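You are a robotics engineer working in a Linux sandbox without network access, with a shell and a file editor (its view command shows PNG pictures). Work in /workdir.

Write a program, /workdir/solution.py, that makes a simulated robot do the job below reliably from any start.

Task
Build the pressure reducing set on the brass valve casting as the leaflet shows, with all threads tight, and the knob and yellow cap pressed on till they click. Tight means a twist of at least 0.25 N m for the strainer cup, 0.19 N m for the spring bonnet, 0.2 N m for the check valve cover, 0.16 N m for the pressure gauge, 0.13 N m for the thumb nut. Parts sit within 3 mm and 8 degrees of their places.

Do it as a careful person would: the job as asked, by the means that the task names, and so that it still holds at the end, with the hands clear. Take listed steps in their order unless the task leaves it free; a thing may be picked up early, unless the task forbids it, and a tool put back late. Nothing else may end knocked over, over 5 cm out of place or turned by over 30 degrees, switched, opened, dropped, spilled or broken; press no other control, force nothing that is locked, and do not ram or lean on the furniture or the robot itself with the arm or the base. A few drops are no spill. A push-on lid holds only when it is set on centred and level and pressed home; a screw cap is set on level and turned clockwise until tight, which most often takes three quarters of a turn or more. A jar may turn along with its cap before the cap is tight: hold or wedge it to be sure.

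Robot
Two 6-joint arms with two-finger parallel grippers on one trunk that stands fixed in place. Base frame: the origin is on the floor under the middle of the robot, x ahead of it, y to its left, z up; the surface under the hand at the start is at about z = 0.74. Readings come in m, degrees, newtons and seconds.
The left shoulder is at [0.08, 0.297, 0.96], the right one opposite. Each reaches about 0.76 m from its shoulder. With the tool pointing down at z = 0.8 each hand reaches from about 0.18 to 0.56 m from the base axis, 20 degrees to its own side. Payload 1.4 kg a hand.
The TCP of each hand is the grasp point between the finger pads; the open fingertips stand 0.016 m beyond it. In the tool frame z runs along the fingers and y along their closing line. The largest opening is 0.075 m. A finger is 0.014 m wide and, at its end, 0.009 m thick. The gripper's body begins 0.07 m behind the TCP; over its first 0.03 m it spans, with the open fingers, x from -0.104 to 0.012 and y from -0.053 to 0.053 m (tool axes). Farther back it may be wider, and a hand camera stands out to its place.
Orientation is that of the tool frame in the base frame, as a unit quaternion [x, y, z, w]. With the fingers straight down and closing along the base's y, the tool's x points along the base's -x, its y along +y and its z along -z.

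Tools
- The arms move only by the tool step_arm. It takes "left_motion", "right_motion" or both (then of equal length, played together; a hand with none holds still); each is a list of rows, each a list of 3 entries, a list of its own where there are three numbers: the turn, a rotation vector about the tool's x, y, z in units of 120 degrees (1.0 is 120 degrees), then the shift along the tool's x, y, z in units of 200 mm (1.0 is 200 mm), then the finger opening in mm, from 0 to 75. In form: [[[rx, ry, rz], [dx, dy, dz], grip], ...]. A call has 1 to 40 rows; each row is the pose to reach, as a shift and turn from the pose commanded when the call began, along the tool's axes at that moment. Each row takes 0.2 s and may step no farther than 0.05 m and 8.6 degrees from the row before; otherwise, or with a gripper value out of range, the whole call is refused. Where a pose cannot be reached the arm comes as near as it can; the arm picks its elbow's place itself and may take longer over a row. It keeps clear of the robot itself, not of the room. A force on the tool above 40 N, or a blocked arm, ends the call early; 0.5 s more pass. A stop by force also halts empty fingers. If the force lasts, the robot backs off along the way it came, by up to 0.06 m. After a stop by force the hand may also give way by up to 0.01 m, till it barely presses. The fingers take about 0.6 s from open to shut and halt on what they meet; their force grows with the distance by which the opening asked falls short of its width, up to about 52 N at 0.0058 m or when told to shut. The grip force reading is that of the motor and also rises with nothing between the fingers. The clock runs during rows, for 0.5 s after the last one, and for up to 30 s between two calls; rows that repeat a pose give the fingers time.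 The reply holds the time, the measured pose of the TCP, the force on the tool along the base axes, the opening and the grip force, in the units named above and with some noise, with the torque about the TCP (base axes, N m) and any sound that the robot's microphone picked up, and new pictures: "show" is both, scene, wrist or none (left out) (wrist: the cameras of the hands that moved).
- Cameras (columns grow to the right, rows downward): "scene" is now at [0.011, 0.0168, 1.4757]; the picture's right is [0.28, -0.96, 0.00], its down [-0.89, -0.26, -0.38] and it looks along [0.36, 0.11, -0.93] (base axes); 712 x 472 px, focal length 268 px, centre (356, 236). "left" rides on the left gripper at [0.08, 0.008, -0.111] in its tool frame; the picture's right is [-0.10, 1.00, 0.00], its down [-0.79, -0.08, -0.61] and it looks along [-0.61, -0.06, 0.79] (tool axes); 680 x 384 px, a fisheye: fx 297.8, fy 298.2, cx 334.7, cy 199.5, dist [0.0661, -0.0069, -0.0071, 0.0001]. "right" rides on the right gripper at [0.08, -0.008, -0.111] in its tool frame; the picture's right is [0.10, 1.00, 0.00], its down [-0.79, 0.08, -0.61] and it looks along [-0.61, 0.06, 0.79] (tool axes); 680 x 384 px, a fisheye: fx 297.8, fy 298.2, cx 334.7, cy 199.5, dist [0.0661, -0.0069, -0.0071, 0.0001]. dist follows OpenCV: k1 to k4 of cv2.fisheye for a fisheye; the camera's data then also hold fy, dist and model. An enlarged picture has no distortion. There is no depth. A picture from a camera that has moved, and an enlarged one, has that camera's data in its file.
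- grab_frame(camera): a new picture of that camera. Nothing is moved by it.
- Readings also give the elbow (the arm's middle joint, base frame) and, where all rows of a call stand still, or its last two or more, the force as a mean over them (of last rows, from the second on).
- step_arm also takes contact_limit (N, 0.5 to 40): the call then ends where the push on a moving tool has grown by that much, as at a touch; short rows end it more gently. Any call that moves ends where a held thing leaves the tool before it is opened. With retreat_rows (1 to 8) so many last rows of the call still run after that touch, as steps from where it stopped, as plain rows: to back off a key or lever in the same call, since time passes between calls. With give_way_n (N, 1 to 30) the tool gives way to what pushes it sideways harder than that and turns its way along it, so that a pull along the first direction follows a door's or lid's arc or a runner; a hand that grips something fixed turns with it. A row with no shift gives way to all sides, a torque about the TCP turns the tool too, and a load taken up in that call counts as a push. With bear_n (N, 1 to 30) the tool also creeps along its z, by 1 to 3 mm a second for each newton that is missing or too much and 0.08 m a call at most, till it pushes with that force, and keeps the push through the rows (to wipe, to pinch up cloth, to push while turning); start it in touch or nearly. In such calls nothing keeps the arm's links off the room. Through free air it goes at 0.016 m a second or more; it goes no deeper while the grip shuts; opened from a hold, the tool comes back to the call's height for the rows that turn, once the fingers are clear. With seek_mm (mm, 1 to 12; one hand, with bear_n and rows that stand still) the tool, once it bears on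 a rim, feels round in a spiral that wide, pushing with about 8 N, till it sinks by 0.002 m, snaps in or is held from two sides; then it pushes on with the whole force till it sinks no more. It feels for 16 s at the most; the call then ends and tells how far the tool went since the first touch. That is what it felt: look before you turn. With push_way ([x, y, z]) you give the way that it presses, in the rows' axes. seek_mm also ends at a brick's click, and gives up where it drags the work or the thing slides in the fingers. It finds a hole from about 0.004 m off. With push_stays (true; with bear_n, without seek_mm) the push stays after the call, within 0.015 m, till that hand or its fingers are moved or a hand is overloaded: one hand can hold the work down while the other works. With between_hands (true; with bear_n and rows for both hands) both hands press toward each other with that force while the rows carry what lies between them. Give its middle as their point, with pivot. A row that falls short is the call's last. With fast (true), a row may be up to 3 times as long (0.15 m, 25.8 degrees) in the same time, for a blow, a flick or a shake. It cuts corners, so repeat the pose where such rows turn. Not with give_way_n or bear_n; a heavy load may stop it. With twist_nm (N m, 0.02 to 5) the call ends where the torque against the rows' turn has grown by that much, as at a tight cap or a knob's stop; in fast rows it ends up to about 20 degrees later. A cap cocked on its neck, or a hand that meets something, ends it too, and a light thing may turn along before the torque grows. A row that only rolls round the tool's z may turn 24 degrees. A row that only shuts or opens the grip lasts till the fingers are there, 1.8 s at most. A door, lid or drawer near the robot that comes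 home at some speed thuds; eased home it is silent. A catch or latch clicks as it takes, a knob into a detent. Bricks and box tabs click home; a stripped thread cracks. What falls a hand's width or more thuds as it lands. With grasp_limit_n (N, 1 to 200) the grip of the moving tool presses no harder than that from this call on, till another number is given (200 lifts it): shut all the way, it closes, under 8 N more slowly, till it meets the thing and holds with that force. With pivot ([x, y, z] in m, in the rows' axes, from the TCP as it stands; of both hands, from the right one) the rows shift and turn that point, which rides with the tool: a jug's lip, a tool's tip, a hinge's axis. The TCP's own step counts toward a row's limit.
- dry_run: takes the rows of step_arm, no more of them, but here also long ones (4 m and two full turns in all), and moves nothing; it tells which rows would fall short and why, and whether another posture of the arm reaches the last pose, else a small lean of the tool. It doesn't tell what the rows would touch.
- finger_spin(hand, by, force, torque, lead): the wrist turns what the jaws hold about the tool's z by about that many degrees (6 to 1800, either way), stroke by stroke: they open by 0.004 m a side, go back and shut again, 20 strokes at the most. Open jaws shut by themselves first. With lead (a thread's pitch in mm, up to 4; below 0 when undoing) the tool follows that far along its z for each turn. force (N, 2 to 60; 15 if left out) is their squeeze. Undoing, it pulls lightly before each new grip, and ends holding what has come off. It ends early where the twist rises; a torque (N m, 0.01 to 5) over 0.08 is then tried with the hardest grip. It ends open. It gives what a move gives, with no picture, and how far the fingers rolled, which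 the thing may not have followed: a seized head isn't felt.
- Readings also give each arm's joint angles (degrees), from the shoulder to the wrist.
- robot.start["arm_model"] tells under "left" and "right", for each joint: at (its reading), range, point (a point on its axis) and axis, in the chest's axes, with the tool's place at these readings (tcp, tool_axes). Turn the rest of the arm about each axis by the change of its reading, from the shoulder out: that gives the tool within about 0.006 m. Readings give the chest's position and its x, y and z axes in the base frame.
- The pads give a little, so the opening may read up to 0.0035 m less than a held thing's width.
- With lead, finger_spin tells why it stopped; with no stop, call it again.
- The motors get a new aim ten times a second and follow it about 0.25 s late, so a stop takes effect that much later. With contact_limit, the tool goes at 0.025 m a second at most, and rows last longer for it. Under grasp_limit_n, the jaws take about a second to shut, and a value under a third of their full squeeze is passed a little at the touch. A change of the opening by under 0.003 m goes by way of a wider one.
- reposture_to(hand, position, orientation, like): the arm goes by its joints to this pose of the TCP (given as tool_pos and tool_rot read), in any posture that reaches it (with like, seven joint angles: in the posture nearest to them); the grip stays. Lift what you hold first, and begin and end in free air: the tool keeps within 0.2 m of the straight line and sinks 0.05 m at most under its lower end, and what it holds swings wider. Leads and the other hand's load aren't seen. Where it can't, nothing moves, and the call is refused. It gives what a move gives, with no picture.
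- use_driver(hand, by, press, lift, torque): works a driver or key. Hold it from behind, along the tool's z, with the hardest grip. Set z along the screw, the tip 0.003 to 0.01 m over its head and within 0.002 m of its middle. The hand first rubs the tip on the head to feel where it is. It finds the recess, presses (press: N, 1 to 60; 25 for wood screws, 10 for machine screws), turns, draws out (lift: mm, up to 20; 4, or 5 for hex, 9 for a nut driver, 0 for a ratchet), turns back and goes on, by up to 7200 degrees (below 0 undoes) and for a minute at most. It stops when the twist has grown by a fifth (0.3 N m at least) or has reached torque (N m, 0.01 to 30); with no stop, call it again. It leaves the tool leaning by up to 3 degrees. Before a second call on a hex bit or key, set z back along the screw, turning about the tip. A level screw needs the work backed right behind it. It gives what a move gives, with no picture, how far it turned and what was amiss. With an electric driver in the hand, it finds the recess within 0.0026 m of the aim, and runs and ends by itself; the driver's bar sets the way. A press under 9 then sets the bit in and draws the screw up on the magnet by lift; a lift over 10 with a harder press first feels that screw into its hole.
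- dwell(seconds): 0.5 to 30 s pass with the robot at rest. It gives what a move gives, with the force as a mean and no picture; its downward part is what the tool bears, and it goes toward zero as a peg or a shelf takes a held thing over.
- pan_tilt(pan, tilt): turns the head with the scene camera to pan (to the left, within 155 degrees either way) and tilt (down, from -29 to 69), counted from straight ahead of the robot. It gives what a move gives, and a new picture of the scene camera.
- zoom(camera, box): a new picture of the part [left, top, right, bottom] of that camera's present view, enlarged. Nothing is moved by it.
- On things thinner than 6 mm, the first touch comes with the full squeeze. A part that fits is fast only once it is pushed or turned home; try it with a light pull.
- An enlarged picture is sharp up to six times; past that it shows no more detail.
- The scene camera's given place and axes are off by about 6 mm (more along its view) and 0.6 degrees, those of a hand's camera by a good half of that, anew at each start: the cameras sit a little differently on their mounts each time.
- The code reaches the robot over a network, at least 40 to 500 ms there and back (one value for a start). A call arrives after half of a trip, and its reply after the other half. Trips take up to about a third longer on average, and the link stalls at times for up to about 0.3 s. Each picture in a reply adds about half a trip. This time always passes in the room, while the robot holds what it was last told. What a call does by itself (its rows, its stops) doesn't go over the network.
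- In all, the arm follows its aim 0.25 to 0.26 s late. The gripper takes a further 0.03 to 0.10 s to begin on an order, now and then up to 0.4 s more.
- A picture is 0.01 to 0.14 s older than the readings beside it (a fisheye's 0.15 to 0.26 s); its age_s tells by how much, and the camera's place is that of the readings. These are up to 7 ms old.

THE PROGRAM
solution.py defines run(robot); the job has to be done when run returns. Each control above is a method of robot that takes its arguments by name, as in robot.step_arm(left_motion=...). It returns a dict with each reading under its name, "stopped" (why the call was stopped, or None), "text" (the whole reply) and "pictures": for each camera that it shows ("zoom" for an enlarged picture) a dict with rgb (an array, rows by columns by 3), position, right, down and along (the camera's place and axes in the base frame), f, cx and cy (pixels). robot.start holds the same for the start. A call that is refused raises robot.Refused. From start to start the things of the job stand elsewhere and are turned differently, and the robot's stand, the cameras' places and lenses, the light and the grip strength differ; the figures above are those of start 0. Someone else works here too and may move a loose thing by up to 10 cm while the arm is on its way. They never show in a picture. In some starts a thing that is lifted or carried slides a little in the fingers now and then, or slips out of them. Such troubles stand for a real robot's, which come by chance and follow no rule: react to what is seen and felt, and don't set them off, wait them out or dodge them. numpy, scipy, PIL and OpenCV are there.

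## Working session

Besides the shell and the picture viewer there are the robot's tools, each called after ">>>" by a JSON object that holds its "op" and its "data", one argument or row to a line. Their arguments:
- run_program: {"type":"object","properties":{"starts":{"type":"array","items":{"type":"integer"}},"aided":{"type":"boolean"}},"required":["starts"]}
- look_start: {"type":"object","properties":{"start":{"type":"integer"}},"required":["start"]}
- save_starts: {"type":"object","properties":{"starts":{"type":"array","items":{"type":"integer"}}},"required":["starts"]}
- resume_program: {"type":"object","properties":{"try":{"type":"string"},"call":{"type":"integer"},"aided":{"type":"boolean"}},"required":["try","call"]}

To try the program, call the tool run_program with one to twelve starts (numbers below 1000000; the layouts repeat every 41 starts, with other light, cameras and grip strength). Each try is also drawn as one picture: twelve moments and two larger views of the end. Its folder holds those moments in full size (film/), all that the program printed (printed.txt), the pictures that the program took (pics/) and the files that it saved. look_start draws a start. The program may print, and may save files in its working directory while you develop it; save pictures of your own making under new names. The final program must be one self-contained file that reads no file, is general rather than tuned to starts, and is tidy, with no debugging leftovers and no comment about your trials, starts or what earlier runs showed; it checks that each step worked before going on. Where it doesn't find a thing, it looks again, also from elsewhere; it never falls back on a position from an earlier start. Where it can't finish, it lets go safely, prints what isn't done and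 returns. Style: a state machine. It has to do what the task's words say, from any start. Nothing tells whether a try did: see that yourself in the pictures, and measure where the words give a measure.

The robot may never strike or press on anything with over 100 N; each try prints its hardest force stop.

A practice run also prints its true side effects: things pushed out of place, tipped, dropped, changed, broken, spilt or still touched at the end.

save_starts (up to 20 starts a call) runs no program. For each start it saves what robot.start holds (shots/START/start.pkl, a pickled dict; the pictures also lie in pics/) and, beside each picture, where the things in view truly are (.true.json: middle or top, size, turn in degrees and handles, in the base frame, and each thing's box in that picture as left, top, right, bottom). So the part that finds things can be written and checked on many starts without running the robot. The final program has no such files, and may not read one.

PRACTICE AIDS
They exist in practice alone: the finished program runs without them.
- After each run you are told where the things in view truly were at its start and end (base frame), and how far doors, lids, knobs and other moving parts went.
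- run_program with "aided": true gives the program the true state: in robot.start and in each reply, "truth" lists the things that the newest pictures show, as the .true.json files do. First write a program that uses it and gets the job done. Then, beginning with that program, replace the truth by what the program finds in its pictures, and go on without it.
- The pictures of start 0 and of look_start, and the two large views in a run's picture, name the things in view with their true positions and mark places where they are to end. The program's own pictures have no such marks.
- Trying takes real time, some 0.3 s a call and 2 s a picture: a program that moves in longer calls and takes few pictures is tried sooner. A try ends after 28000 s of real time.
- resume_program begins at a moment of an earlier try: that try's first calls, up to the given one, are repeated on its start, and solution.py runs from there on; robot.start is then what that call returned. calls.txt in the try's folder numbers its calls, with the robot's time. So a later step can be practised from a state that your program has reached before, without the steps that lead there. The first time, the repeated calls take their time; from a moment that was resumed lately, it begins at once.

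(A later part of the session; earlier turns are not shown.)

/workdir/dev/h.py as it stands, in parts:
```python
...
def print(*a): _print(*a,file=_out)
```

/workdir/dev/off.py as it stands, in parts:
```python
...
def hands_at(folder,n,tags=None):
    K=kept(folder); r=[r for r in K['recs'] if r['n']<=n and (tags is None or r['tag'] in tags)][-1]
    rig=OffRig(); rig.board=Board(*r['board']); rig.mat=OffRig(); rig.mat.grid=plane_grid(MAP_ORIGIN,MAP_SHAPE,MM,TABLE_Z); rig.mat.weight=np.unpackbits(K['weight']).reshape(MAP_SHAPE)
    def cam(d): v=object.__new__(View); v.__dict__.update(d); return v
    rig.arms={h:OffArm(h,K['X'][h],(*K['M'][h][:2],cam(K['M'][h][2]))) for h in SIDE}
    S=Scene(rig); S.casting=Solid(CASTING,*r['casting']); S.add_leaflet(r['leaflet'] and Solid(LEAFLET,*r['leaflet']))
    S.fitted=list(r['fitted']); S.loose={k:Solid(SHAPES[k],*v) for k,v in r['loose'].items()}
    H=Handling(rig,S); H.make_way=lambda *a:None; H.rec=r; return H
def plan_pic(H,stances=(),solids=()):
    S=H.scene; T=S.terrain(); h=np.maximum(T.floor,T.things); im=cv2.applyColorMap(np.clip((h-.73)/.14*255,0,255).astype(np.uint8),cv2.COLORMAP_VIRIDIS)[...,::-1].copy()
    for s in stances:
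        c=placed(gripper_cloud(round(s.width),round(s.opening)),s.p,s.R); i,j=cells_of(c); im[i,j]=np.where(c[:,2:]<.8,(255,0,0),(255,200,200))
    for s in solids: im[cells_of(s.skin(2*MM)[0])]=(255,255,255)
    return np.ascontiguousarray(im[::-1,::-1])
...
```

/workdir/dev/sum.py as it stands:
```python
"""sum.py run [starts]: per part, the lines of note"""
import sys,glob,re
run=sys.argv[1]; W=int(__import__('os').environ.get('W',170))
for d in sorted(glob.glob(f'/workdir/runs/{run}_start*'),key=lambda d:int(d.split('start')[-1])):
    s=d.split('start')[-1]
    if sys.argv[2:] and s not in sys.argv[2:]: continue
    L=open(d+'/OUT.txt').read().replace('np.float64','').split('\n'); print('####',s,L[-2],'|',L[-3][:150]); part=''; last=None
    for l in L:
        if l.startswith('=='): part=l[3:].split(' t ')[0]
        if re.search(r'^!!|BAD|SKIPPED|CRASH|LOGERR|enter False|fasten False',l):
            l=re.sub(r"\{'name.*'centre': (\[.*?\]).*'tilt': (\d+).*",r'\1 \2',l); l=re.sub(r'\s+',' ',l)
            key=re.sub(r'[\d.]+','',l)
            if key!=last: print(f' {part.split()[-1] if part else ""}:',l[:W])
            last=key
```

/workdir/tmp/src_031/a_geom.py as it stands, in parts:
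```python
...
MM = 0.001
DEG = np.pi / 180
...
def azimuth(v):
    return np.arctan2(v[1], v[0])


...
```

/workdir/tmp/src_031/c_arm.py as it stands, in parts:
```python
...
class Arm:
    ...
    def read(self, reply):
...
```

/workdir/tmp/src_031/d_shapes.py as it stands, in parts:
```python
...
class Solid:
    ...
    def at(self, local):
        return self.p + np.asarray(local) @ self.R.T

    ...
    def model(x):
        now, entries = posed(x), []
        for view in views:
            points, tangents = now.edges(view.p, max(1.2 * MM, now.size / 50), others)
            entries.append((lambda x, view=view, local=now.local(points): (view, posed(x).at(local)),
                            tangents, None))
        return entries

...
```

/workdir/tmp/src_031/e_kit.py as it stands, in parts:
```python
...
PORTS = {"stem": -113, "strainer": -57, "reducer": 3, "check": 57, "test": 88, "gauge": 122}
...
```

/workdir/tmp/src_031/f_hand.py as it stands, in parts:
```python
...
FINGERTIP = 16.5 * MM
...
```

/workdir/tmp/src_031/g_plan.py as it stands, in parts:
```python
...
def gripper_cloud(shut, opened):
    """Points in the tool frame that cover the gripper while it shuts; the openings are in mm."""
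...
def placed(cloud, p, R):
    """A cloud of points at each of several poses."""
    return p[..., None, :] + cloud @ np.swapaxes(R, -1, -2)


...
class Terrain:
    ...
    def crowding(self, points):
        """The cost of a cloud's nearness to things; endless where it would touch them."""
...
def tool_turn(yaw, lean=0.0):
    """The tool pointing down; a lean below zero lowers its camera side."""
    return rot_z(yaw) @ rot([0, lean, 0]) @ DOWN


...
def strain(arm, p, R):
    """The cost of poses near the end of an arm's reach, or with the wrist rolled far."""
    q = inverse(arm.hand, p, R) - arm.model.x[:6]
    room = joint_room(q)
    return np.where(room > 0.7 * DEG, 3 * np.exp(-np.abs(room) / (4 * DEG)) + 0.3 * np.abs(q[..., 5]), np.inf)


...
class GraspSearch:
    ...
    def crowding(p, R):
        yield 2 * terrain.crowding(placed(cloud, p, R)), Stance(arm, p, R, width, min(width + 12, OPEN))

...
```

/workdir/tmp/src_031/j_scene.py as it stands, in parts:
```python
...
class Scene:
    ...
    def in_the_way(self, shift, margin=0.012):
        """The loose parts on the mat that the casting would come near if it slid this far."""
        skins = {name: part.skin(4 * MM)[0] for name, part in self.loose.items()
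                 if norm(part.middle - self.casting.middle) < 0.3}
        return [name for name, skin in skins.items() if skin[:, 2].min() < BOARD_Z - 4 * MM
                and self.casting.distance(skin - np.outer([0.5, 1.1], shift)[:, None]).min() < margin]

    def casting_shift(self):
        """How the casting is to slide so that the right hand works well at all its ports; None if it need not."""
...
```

>>> {"op": "run_program", "data": {
  "starts": [3,9,17,18,20,21,24,25,26,27,28,29],
  "aided": true
}}

```text
start 3: the program ran to its end; ended at 2262 s after 1733 calls; force stops 0; side effects: none; picture: runs/031_start3/film.png
truly, at the start (base frame, m): valve casting middle [0.264, -0.196, 0.773], turned -83.0 degrees; strainer mesh middle [0.452, 0.37, 0.794], turned -90.0 degrees; cup seal middle [0.314, 0.37, 0.766], turned -90.0 degrees; reducer cartridge middle [0.205, 0.257, 0.757], turned 48.0 degrees; diaphragm middle [0.314, 0.3, 0.771], turned -90.0 degrees; slip ring middle [0.523, 0.28, 0.745], turned 60.0 degrees; coil spring middle [0.458, -0.102, 0.76], turned -147.0 degrees; spring plate middle [0.437, 0.122, 0.763], turned -112.0 degrees; check valve middle [0.181, 0.297, 0.75], turned 90.0 degrees; fibre washer middle [0.314, 0.16, 0.766], turned -90.0 degrees; stop lever middle [0.25, 0.274, 0.766], turned -90.0 degrees; strainer cup middle [0.522, 0.34, 0.771], turned 95.0 degrees; spring bonnet middle [0.45, 0.203, 0.791], turned 97.0 degrees; setting knob middle [0.301, 0.066, 0.763], turned 133.0 degrees; check valve cover middle [0.349, 0.237, 0.767], turned 169.0 degrees; test point cap middle [0.211, 0.112, 0.748], turned -20.0 degrees
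truly, at the end (base frame, m): valve casting middle [0.302, -0.199, 0.773], turned -76.0 degrees; strainer mesh middle [0.288, -0.142, 0.807], turned -168.0 degrees; cup seal middle [0.288, -0.142, 0.784], turned -143.0 degrees; check valve middle [0.181, 0.297, 0.75], turned 90.0 degrees; fibre washer middle [0.316, -0.252, 0.791], turned -75.0 degrees; stop lever middle [0.269, -0.065, 0.794], turned -78.0 degrees; strainer cup middle [0.288, -0.142, 0.816], turned 3.0 degrees; spring bonnet middle [0.303, -0.2, 0.83], turned 119.0 degrees; setting knob middle [0.303, -0.2, 0.864], turned 110.0 degrees; check valve cover middle [0.316, -0.252, 0.806], turned 10.0 degrees; test point cap middle [0.324, -0.283, 0.793], turned -171.0 degrees; pressure gauge middle [0.332, -0.316, 0.8], turned -42.0 degrees; thumb nut middle [0.274, -0.088, 0.803], turned 40.0 degrees; reducer kit board middle [0.352, 0.23, 0.754], turned -90.0 degrees; clip pack middle [0.312, 0.59, 0.749], turned -86.0 degrees; olive pack middle [0.422, 0.59, 0.749], turned -86.0 degrees
truly, parts that move: brown site box right front ear turns from 90 (shut) to 0 (open) degrees: -0 at the start, -0 to -0 on the way, -0 at the end; brown site box right inner wall turns from 90 (shut) to 0 (open) degrees: 0 at the start, 0 to 0 on the way, 0 at the end

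start 9: the program ran to its end; ended at 2107 s after 1533 calls; force stops 0; side effects: none; picture: runs/031_start9/film.png
truly, at the start (base frame, m): valve casting middle [0.414, -0.242, 0.773], turned 89.0 degrees; strainer mesh middle [0.552, 0.27, 0.794], turned -90.0 degrees; cup seal middle [0.414, 0.27, 0.766], turned -90.0 degrees; reducer cartridge middle [0.36, 0.078, 0.771], turned 140.0 degrees; diaphragm middle [0.414, 0.2, 0.771], turned -90.0 degrees; slip ring middle [0.604, 0.284, 0.745], turned -111.0 degrees; coil spring middle [0.3, 0.203, 0.76], turned -149.0 degrees; spring plate middle [0.463, 0.025, 0.763], turned -146.0 degrees; check valve middle [0.297, -0.132, 0.758], turned 3.0 degrees; fibre washer middle [0.414, 0.06, 0.766], turned -90.0 degrees; stop lever middle [0.35, 0.174, 0.766], turned -90.0 degrees; strainer cup middle [0.514, 0.347, 0.771], turned -123.0 degrees; spring bonnet middle [0.384, 0.345, 0.777], turned -76.0 degrees; setting knob middle [0.489, -0.052, 0.757], turned 155.0 degrees; check valve cover middle [0.321, -0.106, 0.755], turned -62.0 degrees; test point cap middle [0.337, -0.131, 0.748], turned 14.0 degrees
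truly, at the end (base frame, m): valve casting middle [0.421, -0.244, 0.773], turned 84.0 degrees; strainer mesh middle [0.415, -0.302, 0.807], turned 79.0 degrees; fibre washer middle [0.427, -0.188, 0.791], turned -143.0 degrees; stop lever middle [0.405, -0.381, 0.794], turned 81.0 degrees; strainer cup middle [0.415, -0.302, 0.816], turned 132.0 degrees; spring bonnet middle [0.422, -0.242, 0.83], turned -156.0 degrees; setting knob middle [0.422, -0.242, 0.864], turned 71.0 degrees; check valve cover middle [0.427, -0.189, 0.806], turned -37.0 degrees; test point cap middle [0.431, -0.157, 0.793], turned 79.0 degrees; pressure gauge middle [0.434, -0.123, 0.8], turned -83.0 degrees; thumb nut middle [0.409, -0.358, 0.803], turned -19.0 degrees; clip pack middle [0.412, 0.49, 0.749], turned -86.0 degrees; olive pack middle [0.522, 0.49, 0.749], turned -86.0 degrees; brown site box right inner wall middle [0.404, 0.599, 0.741], turned to 0.0 degrees (shut 90.0, open 0.0); reducer kit board middle [0.452, 0.13, 0.754], turned -90.0 degrees; brown site box right wall top middle [0.404, 0.628, 0.741], turned to 0.0 degrees (shut 90.0, open 0.0)
truly, parts that move: brown site box right inner wall turns from 90 (shut) to 0 (open) degrees: 0 at the start, 0 to 0 on the way, 0 at the end; brown site box right wall top turns from 90 (shut) to 0 (open) degrees: 0 at the start, 0 to 0 on the way, 0 at the end

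start 17: the program ran to its end; ended at 2862 s after 2294 calls; force stops 0; side effects: none; picture: runs/031_start17/film.png
truly, at the start (base frame, m): valve casting middle [0.342, -0.141, 0.773], turned 99.0 degrees; strainer mesh middle [0.552, 0.37, 0.794], turned -90.0 degrees; cup seal middle [0.414, 0.37, 0.766], turned -90.0 degrees; reducer cartridge middle [0.467, 0.331, 0.77], turned -105.0 degrees; diaphragm middle [0.414, 0.3, 0.771], turned -90.0 degrees; slip ring middle [0.55, 0.213, 0.759], turned -34.0 degrees; coil spring middle [0.509, 0.019, 0.76], turned 85.0 degrees; spring plate middle [0.293, 0.326, 0.749], turned -40.0 degrees; check valve middle [0.447, 0.118, 0.772], turned -80.0 degrees; fibre washer middle [0.414, 0.16, 0.766], turned -90.0 degrees; stop lever middle [0.35, 0.274, 0.766], turned -90.0 degrees; strainer cup middle [0.626, 0.406, 0.771], turned -156.0 degrees; spring bonnet middle [0.333, 0.189, 0.791], turned 148.0 degrees; setting knob middle [0.537, 0.116, 0.763], turned -158.0 degrees; check valve cover middle [0.344, 0.365, 0.767], turned 13.0 degrees; test point cap middle [0.487, 0.41, 0.748], turned 0.0 degrees
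truly, at the end (base frame, m): valve casting middle [0.339, -0.141, 0.773], turned 102.0 degrees; strainer mesh middle [0.351, -0.198, 0.807], turned -105.0 degrees; cup seal middle [0.351, -0.198, 0.784], turned -98.0 degrees; fibre washer middle [0.327, -0.086, 0.791], turned -134.0 degrees; stop lever middle [0.368, 0.054, 0.755], turned 130.0 degrees; strainer cup middle [0.351, -0.198, 0.816], turned -139.0 degrees; spring bonnet middle [0.339, -0.139, 0.83], turned 5.0 degrees; setting knob middle [0.339, -0.139, 0.864], turned -43.0 degrees; check valve cover middle [0.328, -0.086, 0.806], turned -6.0 degrees; test point cap middle [0.321, -0.055, 0.793], turned -1.0 degrees; pressure gauge middle [0.314, -0.022, 0.8], turned -162.0 degrees; thumb nut middle [0.362, -0.253, 0.803], turned -56.0 degrees; reducer kit board middle [0.452, 0.23, 0.754], turned -90.0 degrees; clip pack middle [0.412, 0.59, 0.749], turned -86.0 degrees; olive pack middle [0.522, 0.59, 0.749], turned -86.0 degrees; brown site box right inner wall middle [0.404, 0.699, 0.741], turned to 0.0 degrees (shut 90.0, open 0.0)
truly, parts that move: brown site box right front ear turns from 90 (shut) to 0 (open) degrees: -0 at the start, -0 to -0 on the way, -0 at the end; brown site box right inner wall turns from 90 (shut) to 0 (open) degrees: 0 at the start, 0 to 0 on the way, 0 at the end; brown site box right wall top turns from 90 (shut) to 0 (open) degrees: 0 at the start, 0 to 0 on the way, 0 at the end; brown site box right outer wall turns from 90 (shut) to 0 (open) degrees: 0 at the start, 0 to 0 on the way, 0 at the end

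start 18: the program ran to its end; ended at 2304 s after 1704 calls; force stops 0; side effects: none; picture: runs/031_start18/film.png
truly, at the start (base frame, m): valve casting middle [0.41, -0.181, 0.773], turned -92.0 degrees; strainer mesh middle [0.552, 0.37, 0.794], turned -90.0 degrees; cup seal middle [0.414, 0.37, 0.766], turned -90.0 degrees; reducer cartridge middle [0.364, 0.111, 0.771], turned 138.0 degrees; diaphragm middle [0.414, 0.3, 0.771], turned -90.0 degrees; slip ring middle [0.33, 0.405, 0.755], turned 114.0 degrees; coil spring middle [0.53, 0.192, 0.774], turned 31.0 degrees; spring plate middle [0.302, 0.138, 0.749], turned 156.0 degrees; check valve middle [0.504, 0.372, 0.772], turned -66.0 degrees; fibre washer middle [0.414, 0.16, 0.766], turned -90.0 degrees; stop lever middle [0.35, 0.274, 0.766], turned -90.0 degrees; strainer cup middle [0.551, 0.251, 0.785], turned -73.0 degrees; spring bonnet middle [0.539, -0.043, 0.777], turned -138.0 degrees; setting knob middle [0.564, 0.141, 0.763], turned -94.0 degrees; check valve cover middle [0.403, 0.03, 0.753], turned 101.0 degrees; test point cap middle [0.305, 0.322, 0.748], turned 21.0 degrees
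truly, at the end (base frame, m): valve casting middle [0.402, -0.179, 0.773], turned -95.0 degrees; strainer mesh middle [0.407, -0.121, 0.807], turned -76.0 degrees; cup seal middle [0.407, -0.121, 0.784], turned -137.0 degrees; fibre washer middle [0.398, -0.234, 0.791], turned 95.0 degrees; stop lever middle [0.415, -0.041, 0.794], turned -97.0 degrees; strainer cup middle [0.407, -0.12, 0.816], turned -163.0 degrees; spring bonnet middle [0.402, -0.18, 0.83], turned 4.0 degrees; setting knob middle [0.402, -0.18, 0.864], turned 28.0 degrees; check valve cover middle [0.398, -0.234, 0.806], turned -47.0 degrees; test point cap middle [0.395, -0.266, 0.793], turned -158.0 degrees; pressure gauge middle [0.392, -0.3, 0.8], turned -113.0 degrees; thumb nut middle [0.412, -0.064, 0.803], turned -178.0 degrees; reducer kit board middle [0.452, 0.23, 0.754], turned -90.0 degrees; clip pack middle [0.412, 0.59, 0.749], turned -86.0 degrees; olive pack middle [0.522, 0.59, 0.749], turned -86.0 degrees; brown site box right inner wall middle [0.404, 0.699, 0.741], turned to 0.0 degrees (shut 90.0, open 0.0)
truly, parts that move: brown site box right front ear turns from 90 (shut) to 0 (open) degrees: -0 at the start, -0 to -0 on the way, -0 at the end; brown site box right inner wall turns from 90 (shut) to 0 (open) degrees: 0 at the start, 0 to 0 on the way, 0 at the end; brown site box right wall top turns from 90 (shut) to 0 (open) degrees: 0 at the start, 0 to 0 on the way, 0 at the end

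start 20: the program ran to its end; ended at 2798 s after 1919 calls; force stops 0; side effects: none; picture: runs/031_start20/film.png
truly, at the start (base frame, m): valve casting middle [0.337, -0.171, 0.773], turned 49.0 degrees; strainer mesh middle [0.452, 0.32, 0.794], turned -90.0 degrees; cup seal middle [0.314, 0.32, 0.766], turned -90.0 degrees; reducer cartridge middle [0.542, 0.284, 0.757], turned -29.0 degrees; diaphragm middle [0.314, 0.25, 0.771], turned -90.0 degrees; slip ring middle [0.433, 0.255, 0.759], turned -15.0 degrees; coil spring middle [0.365, 0.391, 0.76], turned -41.0 degrees; spring plate middle [0.243, 0.377, 0.749], turned -123.0 degrees; check valve middle [0.471, 0.104, 0.772], turned -143.0 degrees; fibre washer middle [0.314, 0.11, 0.766], turned -90.0 degrees; stop lever middle [0.25, 0.224, 0.766], turned -90.0 degrees; strainer cup middle [0.463, 0.383, 0.771], turned -150.0 degrees; spring bonnet middle [0.232, 0.304, 0.791], turned -70.0 degrees; setting knob middle [0.468, 0.178, 0.763], turned 116.0 degrees; check valve cover middle [0.24, 0.119, 0.767], turned -9.0 degrees; test point cap middle [0.17, 0.116, 0.748], turned 74.0 degrees
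truly, at the end (base frame, m): valve casting middle [0.386, -0.186, 0.773], turned 52.0 degrees; strainer mesh middle [0.349, -0.232, 0.807], turned -161.0 degrees; cup seal middle [0.349, -0.233, 0.784], turned -147.0 degrees; fibre washer middle [0.42, -0.143, 0.791], turned 161.0 degrees; stop lever middle [0.3, -0.295, 0.794], turned 50.0 degrees; strainer cup middle [0.35, -0.232, 0.816], turned 119.0 degrees; spring bonnet middle [0.387, -0.185, 0.83], turned -133.0 degrees; setting knob middle [0.387, -0.185, 0.864], turned 66.0 degrees; check valve cover middle [0.42, -0.143, 0.806], turned 1.0 degrees; test point cap middle [0.44, -0.118, 0.793], turned -55.0 degrees; pressure gauge middle [0.461, -0.091, 0.8], turned 172.0 degrees; thumb nut middle [0.315, -0.277, 0.803], turned 10.0 degrees; clip pack middle [0.312, 0.54, 0.749], turned -86.0 degrees; reducer kit board middle [0.352, 0.18, 0.754], turned -90.0 degrees; olive pack middle [0.422, 0.54, 0.749], turned -86.0 degrees; brown site box right inner wall middle [0.304, 0.649, 0.741], turned to 0.0 degrees (shut 90.0, open 0.0)
truly, parts that move: brown site box right front ear turns from 90 (shut) to 0 (open) degrees: -0 at the start, -0 to -0 on the way, -0 at the end; brown site box right inner wall turns from 90 (shut) to 0 (open) degrees: 0 at the start, 0 to 0 on the way, 0 at the end; brown site box right wall top turns from 90 (shut) to 0 (open) degrees: 0 at the start, 0 to 0 on the way, 0 at the end

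start 21: the program ran to its end; ended at 2394 s after 1688 calls; force stops 0; side effects: none; picture: runs/031_start21/film.png
truly, at the start (base frame, m): valve casting middle [0.478, -0.206, 0.773], turned -93.0 degrees; strainer mesh middle [0.552, 0.37, 0.794], turned -90.0 degrees; cup seal middle [0.414, 0.37, 0.766], turned -90.0 degrees; reducer cartridge middle [0.465, 0.448, 0.757], turned -41.0 degrees; diaphragm middle [0.414, 0.3, 0.771], turned -90.0 degrees; slip ring middle [0.487, 0.346, 0.759], turned -69.0 degrees; coil spring middle [0.539, 0.006, 0.76], turned -131.0 degrees; spring plate middle [0.32, 0.375, 0.763], turned 170.0 degrees; check valve middle [0.402, 0.028, 0.758], turned -96.0 degrees; fibre washer middle [0.414, 0.16, 0.766], turned -90.0 degrees; stop lever middle [0.35, 0.274, 0.766], turned -90.0 degrees; strainer cup middle [0.363, 0.436, 0.771], turned 114.0 degrees; spring bonnet middle [0.348, -0.028, 0.777], turned 77.0 degrees; setting knob middle [0.289, 0.247, 0.749], turned -145.0 degrees; check valve cover middle [0.561, 0.315, 0.767], turned -81.0 degrees; test point cap middle [0.643, 0.081, 0.748], turned 1.0 degrees
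truly, at the end (base frame, m): valve casting middle [0.469, -0.206, 0.773], turned -95.0 degrees; strainer mesh middle [0.474, -0.148, 0.807], turned -89.0 degrees; cup seal middle [0.474, -0.148, 0.784], turned -54.0 degrees; fibre washer middle [0.463, -0.261, 0.791], turned 102.0 degrees; stop lever middle [0.482, -0.069, 0.794], turned -98.0 degrees; strainer cup middle [0.474, -0.148, 0.816], turned 47.0 degrees; spring bonnet middle [0.468, -0.208, 0.83], turned 85.0 degrees; setting knob middle [0.468, -0.208, 0.864], turned 104.0 degrees; check valve cover middle [0.463, -0.261, 0.806], turned -159.0 degrees; test point cap middle [0.461, -0.293, 0.793], turned 66.0 degrees; pressure gauge middle [0.457, -0.327, 0.8], turned -3.0 degrees; thumb nut middle [0.479, -0.092, 0.803], turned -158.0 degrees; reducer kit board middle [0.452, 0.23, 0.754], turned -90.0 degrees; clip pack middle [0.412, 0.59, 0.749], turned -86.0 degrees; olive pack middle [0.522, 0.59, 0.749], turned -86.0 degrees; brown site box right inner wall middle [0.404, 0.699, 0.741], turned to 0.0 degrees (shut 90.0, open 0.0)
truly, parts that move: brown site box right front ear turns from 90 (shut) to 0 (open) degrees: -0 at the start, -0 to -0 on the way, -0 at the end; brown site box right inner wall turns from 90 (shut) to 0 (open) degrees: 0 at the start, 0 to 0 on the way, 0 at the end; brown site box right wall top turns from 90 (shut) to 0 (open) degrees: 0 at the start, 0 to 0 on the way, 0 at the end

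start 24: the program ran to its end; ended at 1965 s after 1574 calls; force stops 0; side effects: none; picture: runs/031_start24/film.png
truly, at the start (base frame, m): valve casting middle [0.406, -0.181, 0.773], turned -89.0 degrees; strainer mesh middle [0.502, 0.37, 0.794], turned -90.0 degrees; cup seal middle [0.364, 0.37, 0.766], turned -90.0 degrees; reducer cartridge middle [0.5, 0.158, 0.771], turned 121.0 degrees; diaphragm middle [0.364, 0.3, 0.771], turned -90.0 degrees; slip ring middle [0.521, -0.015, 0.745], turned -166.0 degrees; coil spring middle [0.251, 0.353, 0.76], turned -147.0 degrees; spring plate middle [0.51, 0.26, 0.763], turned 177.0 degrees; check valve middle [0.238, 0.092, 0.758], turned 36.0 degrees; fibre washer middle [0.364, 0.16, 0.766], turned -90.0 degrees; stop lever middle [0.3, 0.274, 0.766], turned -90.0 degrees; strainer cup middle [0.591, 0.285, 0.771], turned 129.0 degrees; spring bonnet middle [0.506, 0.437, 0.777], turned 130.0 degrees; setting knob middle [0.515, 0.327, 0.763], turned -89.0 degrees; check valve cover middle [0.51, -0.142, 0.753], turned -30.0 degrees; test point cap middle [0.305, -0.1, 0.748], turned -76.0 degrees
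truly, at the end (base frame, m): valve casting middle [0.395, -0.182, 0.773], turned -88.0 degrees; strainer mesh middle [0.393, -0.124, 0.807], turned -165.0 degrees; cup seal middle [0.393, -0.124, 0.784], turned -120.0 degrees; fibre washer middle [0.396, -0.238, 0.791], turned 133.0 degrees; stop lever middle [0.392, -0.044, 0.794], turned -91.0 degrees; strainer cup middle [0.393, -0.124, 0.816], turned -58.0 degrees; spring bonnet middle [0.395, -0.184, 0.83], turned 80.0 degrees; setting knob middle [0.395, -0.184, 0.864], turned -134.0 degrees; check valve cover middle [0.396, -0.238, 0.806], turned 173.0 degrees; test point cap middle [0.397, -0.269, 0.793], turned 136.0 degrees; pressure gauge middle [0.398, -0.303, 0.8], turned -6.0 degrees; thumb nut middle [0.391, -0.068, 0.803], turned -95.0 degrees; reducer kit board middle [0.402, 0.23, 0.754], turned -90.0 degrees; clip pack middle [0.362, 0.59, 0.749], turned -86.0 degrees; olive pack middle [0.472, 0.59, 0.749], turned -86.0 degrees; brown site box right inner wall middle [0.354, 0.699, 0.741], turned to 0.0 degrees (shut 90.0, open 0.0)
truly, parts that move: brown site box right inner wall turns from 90 (shut) to 0 (open) degrees: 0 at the start, 0 to 0 on the way, 0 at the end

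start 25: the program ran to its end; ended at 2058 s after 1658 calls; force stops 0; side effects: none; picture: runs/031_start25/film.png
truly, at the start (base frame, m): valve casting middle [0.447, -0.144, 0.773], turned 106.0 degrees; strainer mesh middle [0.552, 0.37, 0.794], turned -90.0 degrees; cup seal middle [0.414, 0.37, 0.766], turned -90.0 degrees; reducer cartridge middle [0.575, 0.074, 0.771], turned 89.0 degrees; diaphragm middle [0.414, 0.3, 0.771], turned -90.0 degrees; slip ring middle [0.506, 0.274, 0.759], turned 131.0 degrees; coil spring middle [0.346, 0.361, 0.774], turned 165.0 degrees; spring plate middle [0.634, 0.396, 0.749], turned -33.0 degrees; check valve middle [0.332, 0.013, 0.758], turned 69.0 degrees; fibre washer middle [0.414, 0.16, 0.766], turned -90.0 degrees; stop lever middle [0.35, 0.274, 0.766], turned -90.0 degrees; strainer cup middle [0.557, 0.2, 0.785], turned 117.0 degrees; spring bonnet middle [0.5, 0.464, 0.777], turned -10.0 degrees; setting knob middle [0.486, 0.116, 0.763], turned -27.0 degrees; check valve cover middle [0.289, 0.271, 0.753], turned -162.0 degrees; test point cap middle [0.302, 0.168, 0.748], turned 90.0 degrees
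truly, at the end (base frame, m): valve casting middle [0.446, -0.144, 0.773], turned 107.0 degrees; strainer mesh middle [0.463, -0.2, 0.807], turned -89.0 degrees; fibre washer middle [0.429, -0.092, 0.791], turned -48.0 degrees; stop lever middle [0.486, -0.276, 0.794], turned 105.0 degrees; strainer cup middle [0.463, -0.2, 0.816], turned 141.0 degrees; spring bonnet middle [0.446, -0.143, 0.83], turned -31.0 degrees; setting knob middle [0.446, -0.143, 0.864], turned -77.0 degrees; check valve cover middle [0.43, -0.091, 0.806], turned -145.0 degrees; test point cap middle [0.421, -0.061, 0.793], turned 6.0 degrees; pressure gauge middle [0.411, -0.028, 0.801], turned 2.0 degrees; thumb nut middle [0.48, -0.254, 0.803], turned -132.0 degrees; reducer kit board middle [0.452, 0.23, 0.754], turned -90.0 degrees; clip pack middle [0.412, 0.59, 0.749], turned -86.0 degrees; olive pack middle [0.522, 0.59, 0.749], turned -86.0 degrees; brown site box right inner wall middle [0.404, 0.699, 0.741], turned to 0.0 degrees (shut 90.0, open 0.0); brown site box right wall top middle [0.404, 0.728, 0.741], turned to 0.0 degrees (shut 90.0, open 0.0)
truly, parts that move: brown site box right front ear turns from 90 (shut) to 0 (open) degrees: -0 at the start, -0 to -0 on the way, -0 at the end; brown site box right inner wall turns from 90 (shut) to 0 (open) degrees: 0 at the start, 0 to 0 on the way, 0 at the end; brown site box right wall top turns from 90 (shut) to 0 (open) degrees: 0 at the start, 0 to 0 on the way, 0 at the end

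start 26: the program ran to its end; ended at 2034 s after 1457 calls; force stops 0; side effects: none; picture: runs/031_start26/film.png
truly, at the start (base frame, m): valve casting middle [0.367, -0.276, 0.773], turned -94.0 degrees; strainer mesh middle [0.502, 0.27, 0.794], turned -90.0 degrees; cup seal middle [0.364, 0.27, 0.766], turned -90.0 degrees; reducer cartridge middle [0.319, 0.353, 0.757], turned -149.0 degrees; diaphragm middle [0.364, 0.2, 0.771], turned -90.0 degrees; slip ring middle [0.27, 0.025, 0.759], turned 28.0 degrees; coil spring middle [0.523, 0.359, 0.76], turned -165.0 degrees; spring plate middle [0.274, 0.238, 0.763], turned 148.0 degrees; check valve middle [0.49, -0.215, 0.758], turned -97.0 degrees; fibre washer middle [0.364, 0.06, 0.766], turned -90.0 degrees; stop lever middle [0.3, 0.174, 0.766], turned -90.0 degrees; strainer cup middle [0.351, -0.003, 0.785], turned -74.0 degrees; spring bonnet middle [0.497, 0.161, 0.791], turned 83.0 degrees; setting knob middle [0.231, 0.081, 0.749], turned -12.0 degrees; check valve cover middle [0.246, 0.169, 0.753], turned -144.0 degrees; test point cap middle [0.454, -0.183, 0.748], turned 20.0 degrees
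truly, at the end (base frame, m): valve casting middle [0.365, -0.273, 0.773], turned -98.0 degrees; strainer mesh middle [0.374, -0.215, 0.807], turned 175.0 degrees; cup seal middle [0.374, -0.215, 0.784], turned -176.0 degrees; fibre washer middle [0.357, -0.328, 0.791], turned 81.0 degrees; stop lever middle [0.387, -0.137, 0.794], turned -102.0 degrees; strainer cup middle [0.374, -0.215, 0.816], turned -111.0 degrees; spring bonnet middle [0.365, -0.274, 0.83], turned 45.0 degrees; setting knob middle [0.365, -0.274, 0.864], turned -32.0 degrees; check valve cover middle [0.357, -0.328, 0.806], turned 153.0 degrees; test point cap middle [0.353, -0.359, 0.793], turned -73.0 degrees; pressure gauge middle [0.348, -0.393, 0.801], turned -145.0 degrees; thumb nut middle [0.382, -0.16, 0.803], turned 34.0 degrees; clip pack middle [0.362, 0.49, 0.749], turned -86.0 degrees; olive pack middle [0.472, 0.49, 0.749], turned -86.0 degrees; reducer kit board middle [0.402, 0.13, 0.754], turned -90.0 degrees; brown site box right inner wall middle [0.354, 0.599, 0.741], turned to 0.0 degrees (shut 90.0, open 0.0)
truly, parts that move: brown site box right inner wall turns from 90 (shut) to 0 (open) degrees: 0 at the start, 0 to 0 on the way, 0 at the end

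start 27: the program ran to its end; ended at 2468 s after 1561 calls; force stops 0; side effects: none; picture: runs/031_start27/film.png
truly, at the start (base frame, m): valve casting middle [0.349, -0.289, 0.773], turned -92.0 degrees; strainer mesh middle [0.502, 0.27, 0.794], turned -90.0 degrees; cup seal middle [0.364, 0.27, 0.766], turned -90.0 degrees; reducer cartridge middle [0.588, 0.298, 0.757], turned -30.0 degrees; diaphragm middle [0.364, 0.2, 0.771], turned -90.0 degrees; slip ring middle [0.496, 0.325, 0.745], turned 92.0 degrees; coil spring middle [0.341, 0.331, 0.76], turned -157.0 degrees; spring plate middle [0.315, -0.082, 0.749], turned 57.0 degrees; check valve middle [0.32, -0.013, 0.772], turned -101.0 degrees; fibre washer middle [0.364, 0.06, 0.766], turned -90.0 degrees; stop lever middle [0.3, 0.174, 0.766], turned -90.0 degrees; strainer cup middle [0.428, 0.044, 0.785], turned 168.0 degrees; spring bonnet middle [0.51, -0.083, 0.777], turned 146.0 degrees; setting knob middle [0.51, 0.019, 0.763], turned -62.0 degrees; check valve cover middle [0.446, 0.121, 0.767], turned -29.0 degrees; test point cap middle [0.391, -0.064, 0.748], turned 78.0 degrees
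truly, at the end (base frame, m): valve casting middle [0.336, -0.278, 0.773], turned -108.0 degrees; strainer mesh middle [0.354, -0.223, 0.807], turned -180.0 degrees; cup seal middle [0.354, -0.223, 0.784], turned -127.0 degrees; fibre washer middle [0.318, -0.331, 0.791], turned -127.0 degrees; stop lever middle [0.38, -0.148, 0.794], turned -112.0 degrees; strainer cup middle [0.354, -0.223, 0.816], turned -140.0 degrees; spring bonnet middle [0.335, -0.28, 0.83], turned -92.0 degrees; setting knob middle [0.335, -0.28, 0.864], turned 106.0 degrees; check valve cover middle [0.319, -0.331, 0.806], turned 168.0 degrees; test point cap middle [0.309, -0.362, 0.793], turned -93.0 degrees; pressure gauge middle [0.298, -0.394, 0.8], turned 172.0 degrees; thumb nut middle [0.372, -0.17, 0.803], turned 34.0 degrees; clip pack middle [0.362, 0.49, 0.749], turned -86.0 degrees; olive pack middle [0.472, 0.49, 0.749], turned -86.0 degrees; brown site box right inner wall middle [0.354, 0.599, 0.741], turned to 0.0 degrees (shut 90.0, open 0.0); reducer kit board middle [0.402, 0.13, 0.754], turned -90.0 degrees
truly, parts that move: brown site box right front ear turns from 90 (shut) to 0 (open) degrees: -0 at the start, -0 to -0 on the way, -0 at the end; brown site box front wall turns from 90 (shut) to 0 (open) degrees: 0 at the start, 0 to 0 on the way, 0 at the end; brown site box right inner wall turns from 90 (shut) to 0 (open) degrees: 0 at the start, 0 to 0 on the way, 0 at the end

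start 28: the program ran to its end; ended at 2481 s after 1977 calls; force stops 0; side effects: none; picture: runs/031_start28/film.png
truly, at the start (base frame, m): valve casting middle [0.406, -0.25, 0.773], turned -131.0 degrees; strainer mesh middle [0.502, 0.32, 0.794], turned -90.0 degrees; cup seal middle [0.364, 0.32, 0.766], turned -90.0 degrees; reducer cartridge middle [0.526, 0.073, 0.771], turned -144.0 degrees; diaphragm middle [0.364, 0.25, 0.771], turned -90.0 degrees; slip ring middle [0.429, 0.345, 0.759], turned -164.0 degrees; coil spring middle [0.555, 0.006, 0.753], turned -118.0 degrees; spring plate middle [0.531, 0.246, 0.763], turned -28.0 degrees; check valve middle [0.59, 0.346, 0.758], turned 109.0 degrees; fibre washer middle [0.364, 0.11, 0.766], turned -90.0 degrees; stop lever middle [0.3, 0.224, 0.766], turned -90.0 degrees; strainer cup middle [0.38, 0.413, 0.771], turned 8.0 degrees; spring bonnet middle [0.305, -0.02, 0.777], turned 91.0 degrees; setting knob middle [0.463, 0.12, 0.763], turned -146.0 degrees; check valve cover middle [0.472, -0.054, 0.753], turned -128.0 degrees; test point cap middle [0.483, 0.205, 0.762], turned -20.0 degrees
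truly, at the end (base frame, m): valve casting middle [0.405, -0.245, 0.773], turned -134.0 degrees; strainer mesh middle [0.446, -0.204, 0.807], turned -180.0 degrees; cup seal middle [0.446, -0.203, 0.784], turned -103.0 degrees; fibre washer middle [0.366, -0.285, 0.791], turned -134.0 degrees; stop lever middle [0.502, -0.147, 0.794], turned -137.0 degrees; strainer cup middle [0.446, -0.203, 0.816], turned -79.0 degrees; spring bonnet middle [0.404, -0.246, 0.83], turned 62.0 degrees; setting knob middle [0.404, -0.246, 0.864], turned 136.0 degrees; check valve cover middle [0.367, -0.285, 0.806], turned 170.0 degrees; test point cap middle [0.344, -0.308, 0.793], turned 129.0 degrees; pressure gauge middle [0.321, -0.332, 0.8], turned -166.0 degrees; thumb nut middle [0.485, -0.163, 0.803], turned -37.0 degrees; clip pack middle [0.362, 0.54, 0.749], turned -86.0 degrees; reducer kit board middle [0.402, 0.18, 0.754], turned -90.0 degrees; olive pack middle [0.472, 0.54, 0.749], turned -86.0 degrees; brown site box right inner wall middle [0.354, 0.649, 0.741], turned to 0.0 degrees (shut 90.0, open 0.0)
truly, parts that move: brown site box right inner wall turns from 90 (shut) to 0 (open) degrees: 0 at the start, 0 to 0 on the way, 0 at the end

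start 29: the program ran to its end; ended at 2867 s after 2069 calls; force stops 0; side effects: none; picture: runs/031_start29/film.png
truly, at the start (base frame, m): valve casting middle [0.552, -0.345, 0.773], turned -5.0 degrees; strainer mesh middle [0.602, 0.27, 0.794], turned -90.0 degrees; cup seal middle [0.464, 0.27, 0.766], turned -90.0 degrees; reducer cartridge middle [0.536, 0.165, 0.771], turned -174.0 degrees; diaphragm middle [0.464, 0.2, 0.771], turned -90.0 degrees; slip ring middle [0.594, 0.14, 0.759], turned -161.0 degrees; coil spring middle [0.591, 0.342, 0.76], turned 45.0 degrees; spring plate middle [0.511, 0.068, 0.763], turned 156.0 degrees; check valve middle [0.391, -0.201, 0.758], turned 131.0 degrees; fibre washer middle [0.464, 0.06, 0.766], turned -90.0 degrees; stop lever middle [0.4, 0.174, 0.766], turned -90.0 degrees; strainer cup middle [0.338, 0.189, 0.771], turned 180.0 degrees; spring bonnet middle [0.684, 0.224, 0.777], turned -10.0 degrees; setting knob middle [0.679, 0.297, 0.749], turned 24.0 degrees; check valve cover middle [0.447, -0.188, 0.753], turned 161.0 degrees; test point cap middle [0.595, -0.096, 0.748], turned 66.0 degrees
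truly, at the end (base frame, m): valve casting middle [0.552, -0.344, 0.773], turned -3.0 degrees; strainer mesh middle [0.494, -0.34, 0.807], turned -159.0 degrees; cup seal middle [0.494, -0.34, 0.784], turned 102.0 degrees; check valve middle [0.386, -0.144, 0.758], turned 145.0 degrees; fibre washer middle [0.425, -0.256, 0.742], turned -133.0 degrees; stop lever middle [0.4, 0.174, 0.766], turned -90.0 degrees; strainer cup middle [0.494, -0.34, 0.816], turned 83.0 degrees; spring bonnet middle [0.554, -0.344, 0.83], turned 22.0 degrees; setting knob middle [0.554, -0.344, 0.864], turned 51.0 degrees; check valve cover middle [0.49, -0.147, 0.753], turned -134.0 degrees; test point cap middle [0.483, -0.431, 0.748], turned 94.0 degrees; pressure gauge middle [0.6, -0.195, 0.761], turned -33.0 degrees; thumb nut middle [0.375, 0.283, 0.761], turned 90.0 degrees; clip pack middle [0.462, 0.49, 0.749], turned -86.0 degrees; brown site box right inner wall middle [0.454, 0.599, 0.741], turned to 0.0 degrees (shut 90.0, open 0.0); olive pack middle [0.572, 0.49, 0.749], turned -86.0 degrees
truly, parts that move: brown site box right front ear turns from 90 (shut) to 0 (open) degrees: -0 at the start, -0 to -0 on the way, -0 at the end; brown site box front wall turns from 90 (shut) to 0 (open) degrees: 0 at the start, 0 to 0 on the way, 0 at the end; brown site box right inner wall turns from 90 (shut) to 0 (open) degrees: 0 at the start, 0 to 0 on the way, 0 at the end; brown site box right wall top turns from 90 (shut) to 0 (open) degrees: 0 at the start, 0 to 0 on the way, 0 at the end
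```

```bash
cd /workdir; W=170 python3 dev/sum.py 031
```

```text
#### 3 END t 2261 cpu 259 | The set is built.
 valve: !! fetch the check valve is not where it was seen t 1130 n 916 [0.181, 0.297, 0.75] 90
 valve: !! fetch no way was found to take the check valve as it lay t 1250 n 1025 [0.181, 0.297, 0.75] 90
 valve: !! fetch the check valve is not where it was seen t 1281 n 1050 [0.181, 0.297, 0.75] 90
 valve: SKIPPED check valve
 cover: !! fetch the check valve cover slipped out of the fingers t 1319 n 1086 [0.35, 0.235, 0.767] 0
#### 9 END t 2107 cpu 228 | The set is built.
#### 17 END t 2862 cpu 416 | The set is built.
 seal:  enter False L[-0.5 -0. 57. ] S[-1.6 -0.9 53.9] start 43 n 105
 seal:  enter False L[ 0.5 -0.3 57.4] S[-0.1 -0. 52.6] start 43 n 121
 diaphragm: !! fetch the right arm fell short t 602 n 441 [0.415, 0.016, 0.747] 0
 spring:  enter False L[-0.5 -0.3 72.4] S[-0.3 0. 63.4] E[-2.5 2.4 62.8] start 58 n 606
 spring:  enter False L[-0.1 -0.1 71.1] S[-0.3 -0.4 63.6] E[-2.5 1.7 63.5] start 58 n 622
 lever: !! fetch no way was found to take the stop lever as it lay t 1942 n 1542 [0.363, 0.054, 0.755] 20
 lever: SKIPPED stop lever
 nut:  enter False L[-0.1 0.6 68.5] S[-1.2 0.2 64.1] E[-1.3 -1.5 63.6] start 62 n 1984
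 nut:  enter False L[-0.2 0.3 66.7] S[ 0.5 0.1 64.3] E[ 0.5 -2.4 63.5] start 62 n 2000
#### 18 END t 2304 cpu 236 | The set is built.
 seal: !! check the cup seal is not seen to be in its place t 179 n 139 [0.413, -0.123, 0.784] 0
 mesh:  enter False L[-0.5 0.1 57.4] S[-0.3 0. 53.6] E[ 0.8 -2.1 51.9] start 38 n 223
 gauge: !! fit the pressure gauge slipped out of the fingers t 1701 n 1299 None
#### 20 END t 2798 cpu 327 | The set is built.
 cap: !! fetch no way was found to take the test point cap as it lay t 1663 n 1162 [0.17, 0.116, 0.748] 0
 nut: !! fetch no way was found to take the thumb nut as it lay t 2158 n 1492 [0.204, 0.193, 0.747] 0
 nut:  fasten False -51 81 85 85 85 85 85 85 85 85 85 85 85 85 85 85 85 85 85 85 85 85 85 85 85 45! [ 8 20 23 23 27 26 33 25 28 27 25 27 10 0 3 5 7 7 2 13 5 9 7 8 6 5 1 -2 2 -4
 nut: !! fit the thumb nut slipped out of the fingers t 2713 n 1857 [0.316, -0.277, 0.803] 0
#### 21 END t 2394 cpu 218 | The set is built.
 gauge: !! fetch the fingers did not get down to the pressure gauge t 1750 n 1297 None
#### 24 END t 1965 cpu 240 | The set is built.
 cup: !! fetch the left arm cannot reach there t 247 n 198 [0.591, 0.285, 0.771] 0
 ring: !! fit the slip ring slipped out of the fingers t 620 n 501 [0.461, -0.15, 0.745] 180
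#### 25 END t 2058 cpu 229 | The set is built.
 washer: !! check the fibre washer is not seen to be in its place t 1168 n 961 [0.433, -0.09, 0.791] 0
#### 26 END t 2034 cpu 187 | The set is built.
 ring:  enter False L[ 0.5 0.3 72.7] S[-2.7 0.4 63.5] start 58 n 461
 ring:  enter False L[-0.2 0.3 71.8] S[-0.9 0.2 63.3] start 58 n 476
#### 27 END t 2468 cpu 214 | The set is built.
 washer: !! fetch the fingers did not get down to the fibre washer t 1308 n 829 [0.364, 0.06, 0.766] 0
#### 28 END t 2481 cpu 263 | The set is built.
 seal:  enter False L[ 0.7 -0.1 58.8] S[ 1.3 0.6 50.2] start 43 n 120
 ring:  enter False L[-0.5 -0.4 70.9] S[-0.9 0.5 63.7] start 58 n 546
 spring: !! fetch the coil spring is not where it was seen t 718 n 583 [0.555, 0.006, 0.753] 90
 spring: !! find the coil spring was not found t 884 n 728 [0.555, 0.006, 0.753] 90
 spring:  enter False L[ 0.4 0.1 73.6] S[ 0.3 0.7 66.6] E[-0.3 2.4 66. ] start 58 n 849
 spring:  enter False L[ 0.3 0.2 72.6] S[-0.4 -0.1 66.9] E[-0.9 2.3 66.2] start 58 n 866
#### 29 END t 2867 cpu 377 | The set is built.
 seal: !! place_casting no way was found to take the casting t 101 n 55 [0.464, 0.27, 0.766] 0
 spring:  enter False L[ 0.6 -0.2 74. ] S[-0.3 -0.2 66.8] E[ 0.5 1.5 64.6] start 58 n 590
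 washer: !! fit there is no room to fit the fibre washer t 1575 n 1080 [0.347, -0.079, 0.772] 0
 washer: SKIPPED fibre washer
 valve: !! fit there is no room to fit the check valve t 1894 n 1323 [0.392, -0.201, 0.788] 0
 valve: SKIPPED check valve
 cover: !! fit there is no room to fit the check valve cover t 2208 n 1571 [0.447, -0.188, 0.781] 0
 cover: SKIPPED check valve cover
 cap: !! fit there is no room to fit the test point cap t 2573 n 1849 [0.509, -0.233, 0.775] 0
 cap: !! fit there is no room to fit the test point cap t 2737 n 1974 [0.339, 0.03, 0.776] 1
 cap: !! fit there is no room to fit the test point cap t 2791 n 2016 [0.339, -0.193, 0.778] 0
 cap: SKIPPED test point cap
```

```bash
cd /workdir; head -12 runs/031_start29/OUT.txt | cut -c1-200; cat > tmp/a1.py <<'EOF'
exec(open('/workdir/dev/off.py').read())
H=hands_at('031_start29',55); S=H.scene; arm=H.right; print(arm.model.x[:6]/DEG)
sh=S.casting_shift(); print('shift',sh,S.in_the_way(sh),S.leaflet.p,azimuth(S.leaflet.R[:,0])/DEG)
terrain=S.terrain(); boss=np.array([PORTS["reducer"]*MM,0,38*MM+FINGERTIP])
p,R=S.casting.at(boss),S.casting.R@np.array([tool_turn(yaw*DEG) for yaw in range(0,360,10)])
print(p,strain(arm,p,R).round(1),strain(arm,p+sh,R).round(1),[terrain.crowding(placed(gripper_cloud(62,62),p,t)) for t in R])
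im=plan_pic(H); cv2.imwrite('tmp/m.png',im[...,::-1])
EOF
rm -f tmp/m.png; python3 tmp/a1.py; ls runs/031_start29/pics | head -3
```

```text
SURVEY t 16 missing [] casting [ 557.73 -341.3 ] -5 sh 0.5 tilted {} mem 275
== cup seal t 101
!! place_casting no way was found to take the casting t 101 n 55 {'name': 'cup seal', 'centre': [0.464, 0.27, 0.766], 'size': [0.042, 0.042, 0.004], 'yaw': -90.0, 'tilt': 0, 'foot_top_z': [0.764, 0.76
Setback in place_casting: no way was found to take the casting
SURVEY t 116 missing [] casting [ 557.73 -341.3 ] -5 sh 0.5 tilted {} mem 338
  look l cup seal mat 1 c0.97 [0.86] moved [0.22 0.57 0.16] tilt 0 0 n 77
    closed at [0.26 0.2  0.04]
  pick l cup seal c 2.4 lean 0 at [0.47 0.27] w 43/41.3 ok True t 138
  put [ 0.36 -0.08  0.74] q 0
  look r cup seal mat 1 c0.76 s0.82 [0.87] moved [0.12 0.83 0.06] tilt 0 0 n 98
    closed at [-0.25 -0.85 -0.4 ]
  pick r cup seal c 0.9 lean 0 at [ 0.36 -0.08] w 43/41.7 ok True t 169
[ 0.45  0.17 -0.12  4.34 -1.29 -0.31]
shift [-0.1  0.   0. ] [] [ 0.68 -0.07  0.74] 0.0
[ 0.56 -0.34  0.79] [inf inf inf inf inf inf 2.4 1.4 1.  0.8 0.7 0.7 2.1 inf inf inf inf inf inf inf inf inf inf inf 2.3 0.7 0.8 0.8 1.  1.4 2.5 inf inf inf inf inf] [0.  0.1 0.1 0.2 0.2 0.3 0.3 0.4 0.4 0.5 0.5 0.7 2.2 inf inf inf inf inf inf inf inf inf inf inf 1.5 0.6 0.5 0.4 0.4 0.3 0.3 0.3 0.2 0.2 0.1 0.1] [2.5, 2.5, 2.5, 2.5, inf, inf, inf, inf, inf, inf, inf, inf, inf, inf, 2.5, 2.5, 2.5, 2.5, 2.5, 2.5, 2.5, 2.5, 2.5, inf, inf, inf, inf, inf, inf, inf, inf, inf, inf, 2.5, 2.5, 2.5]
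000_left.json
000_left.png
000_right.json
```

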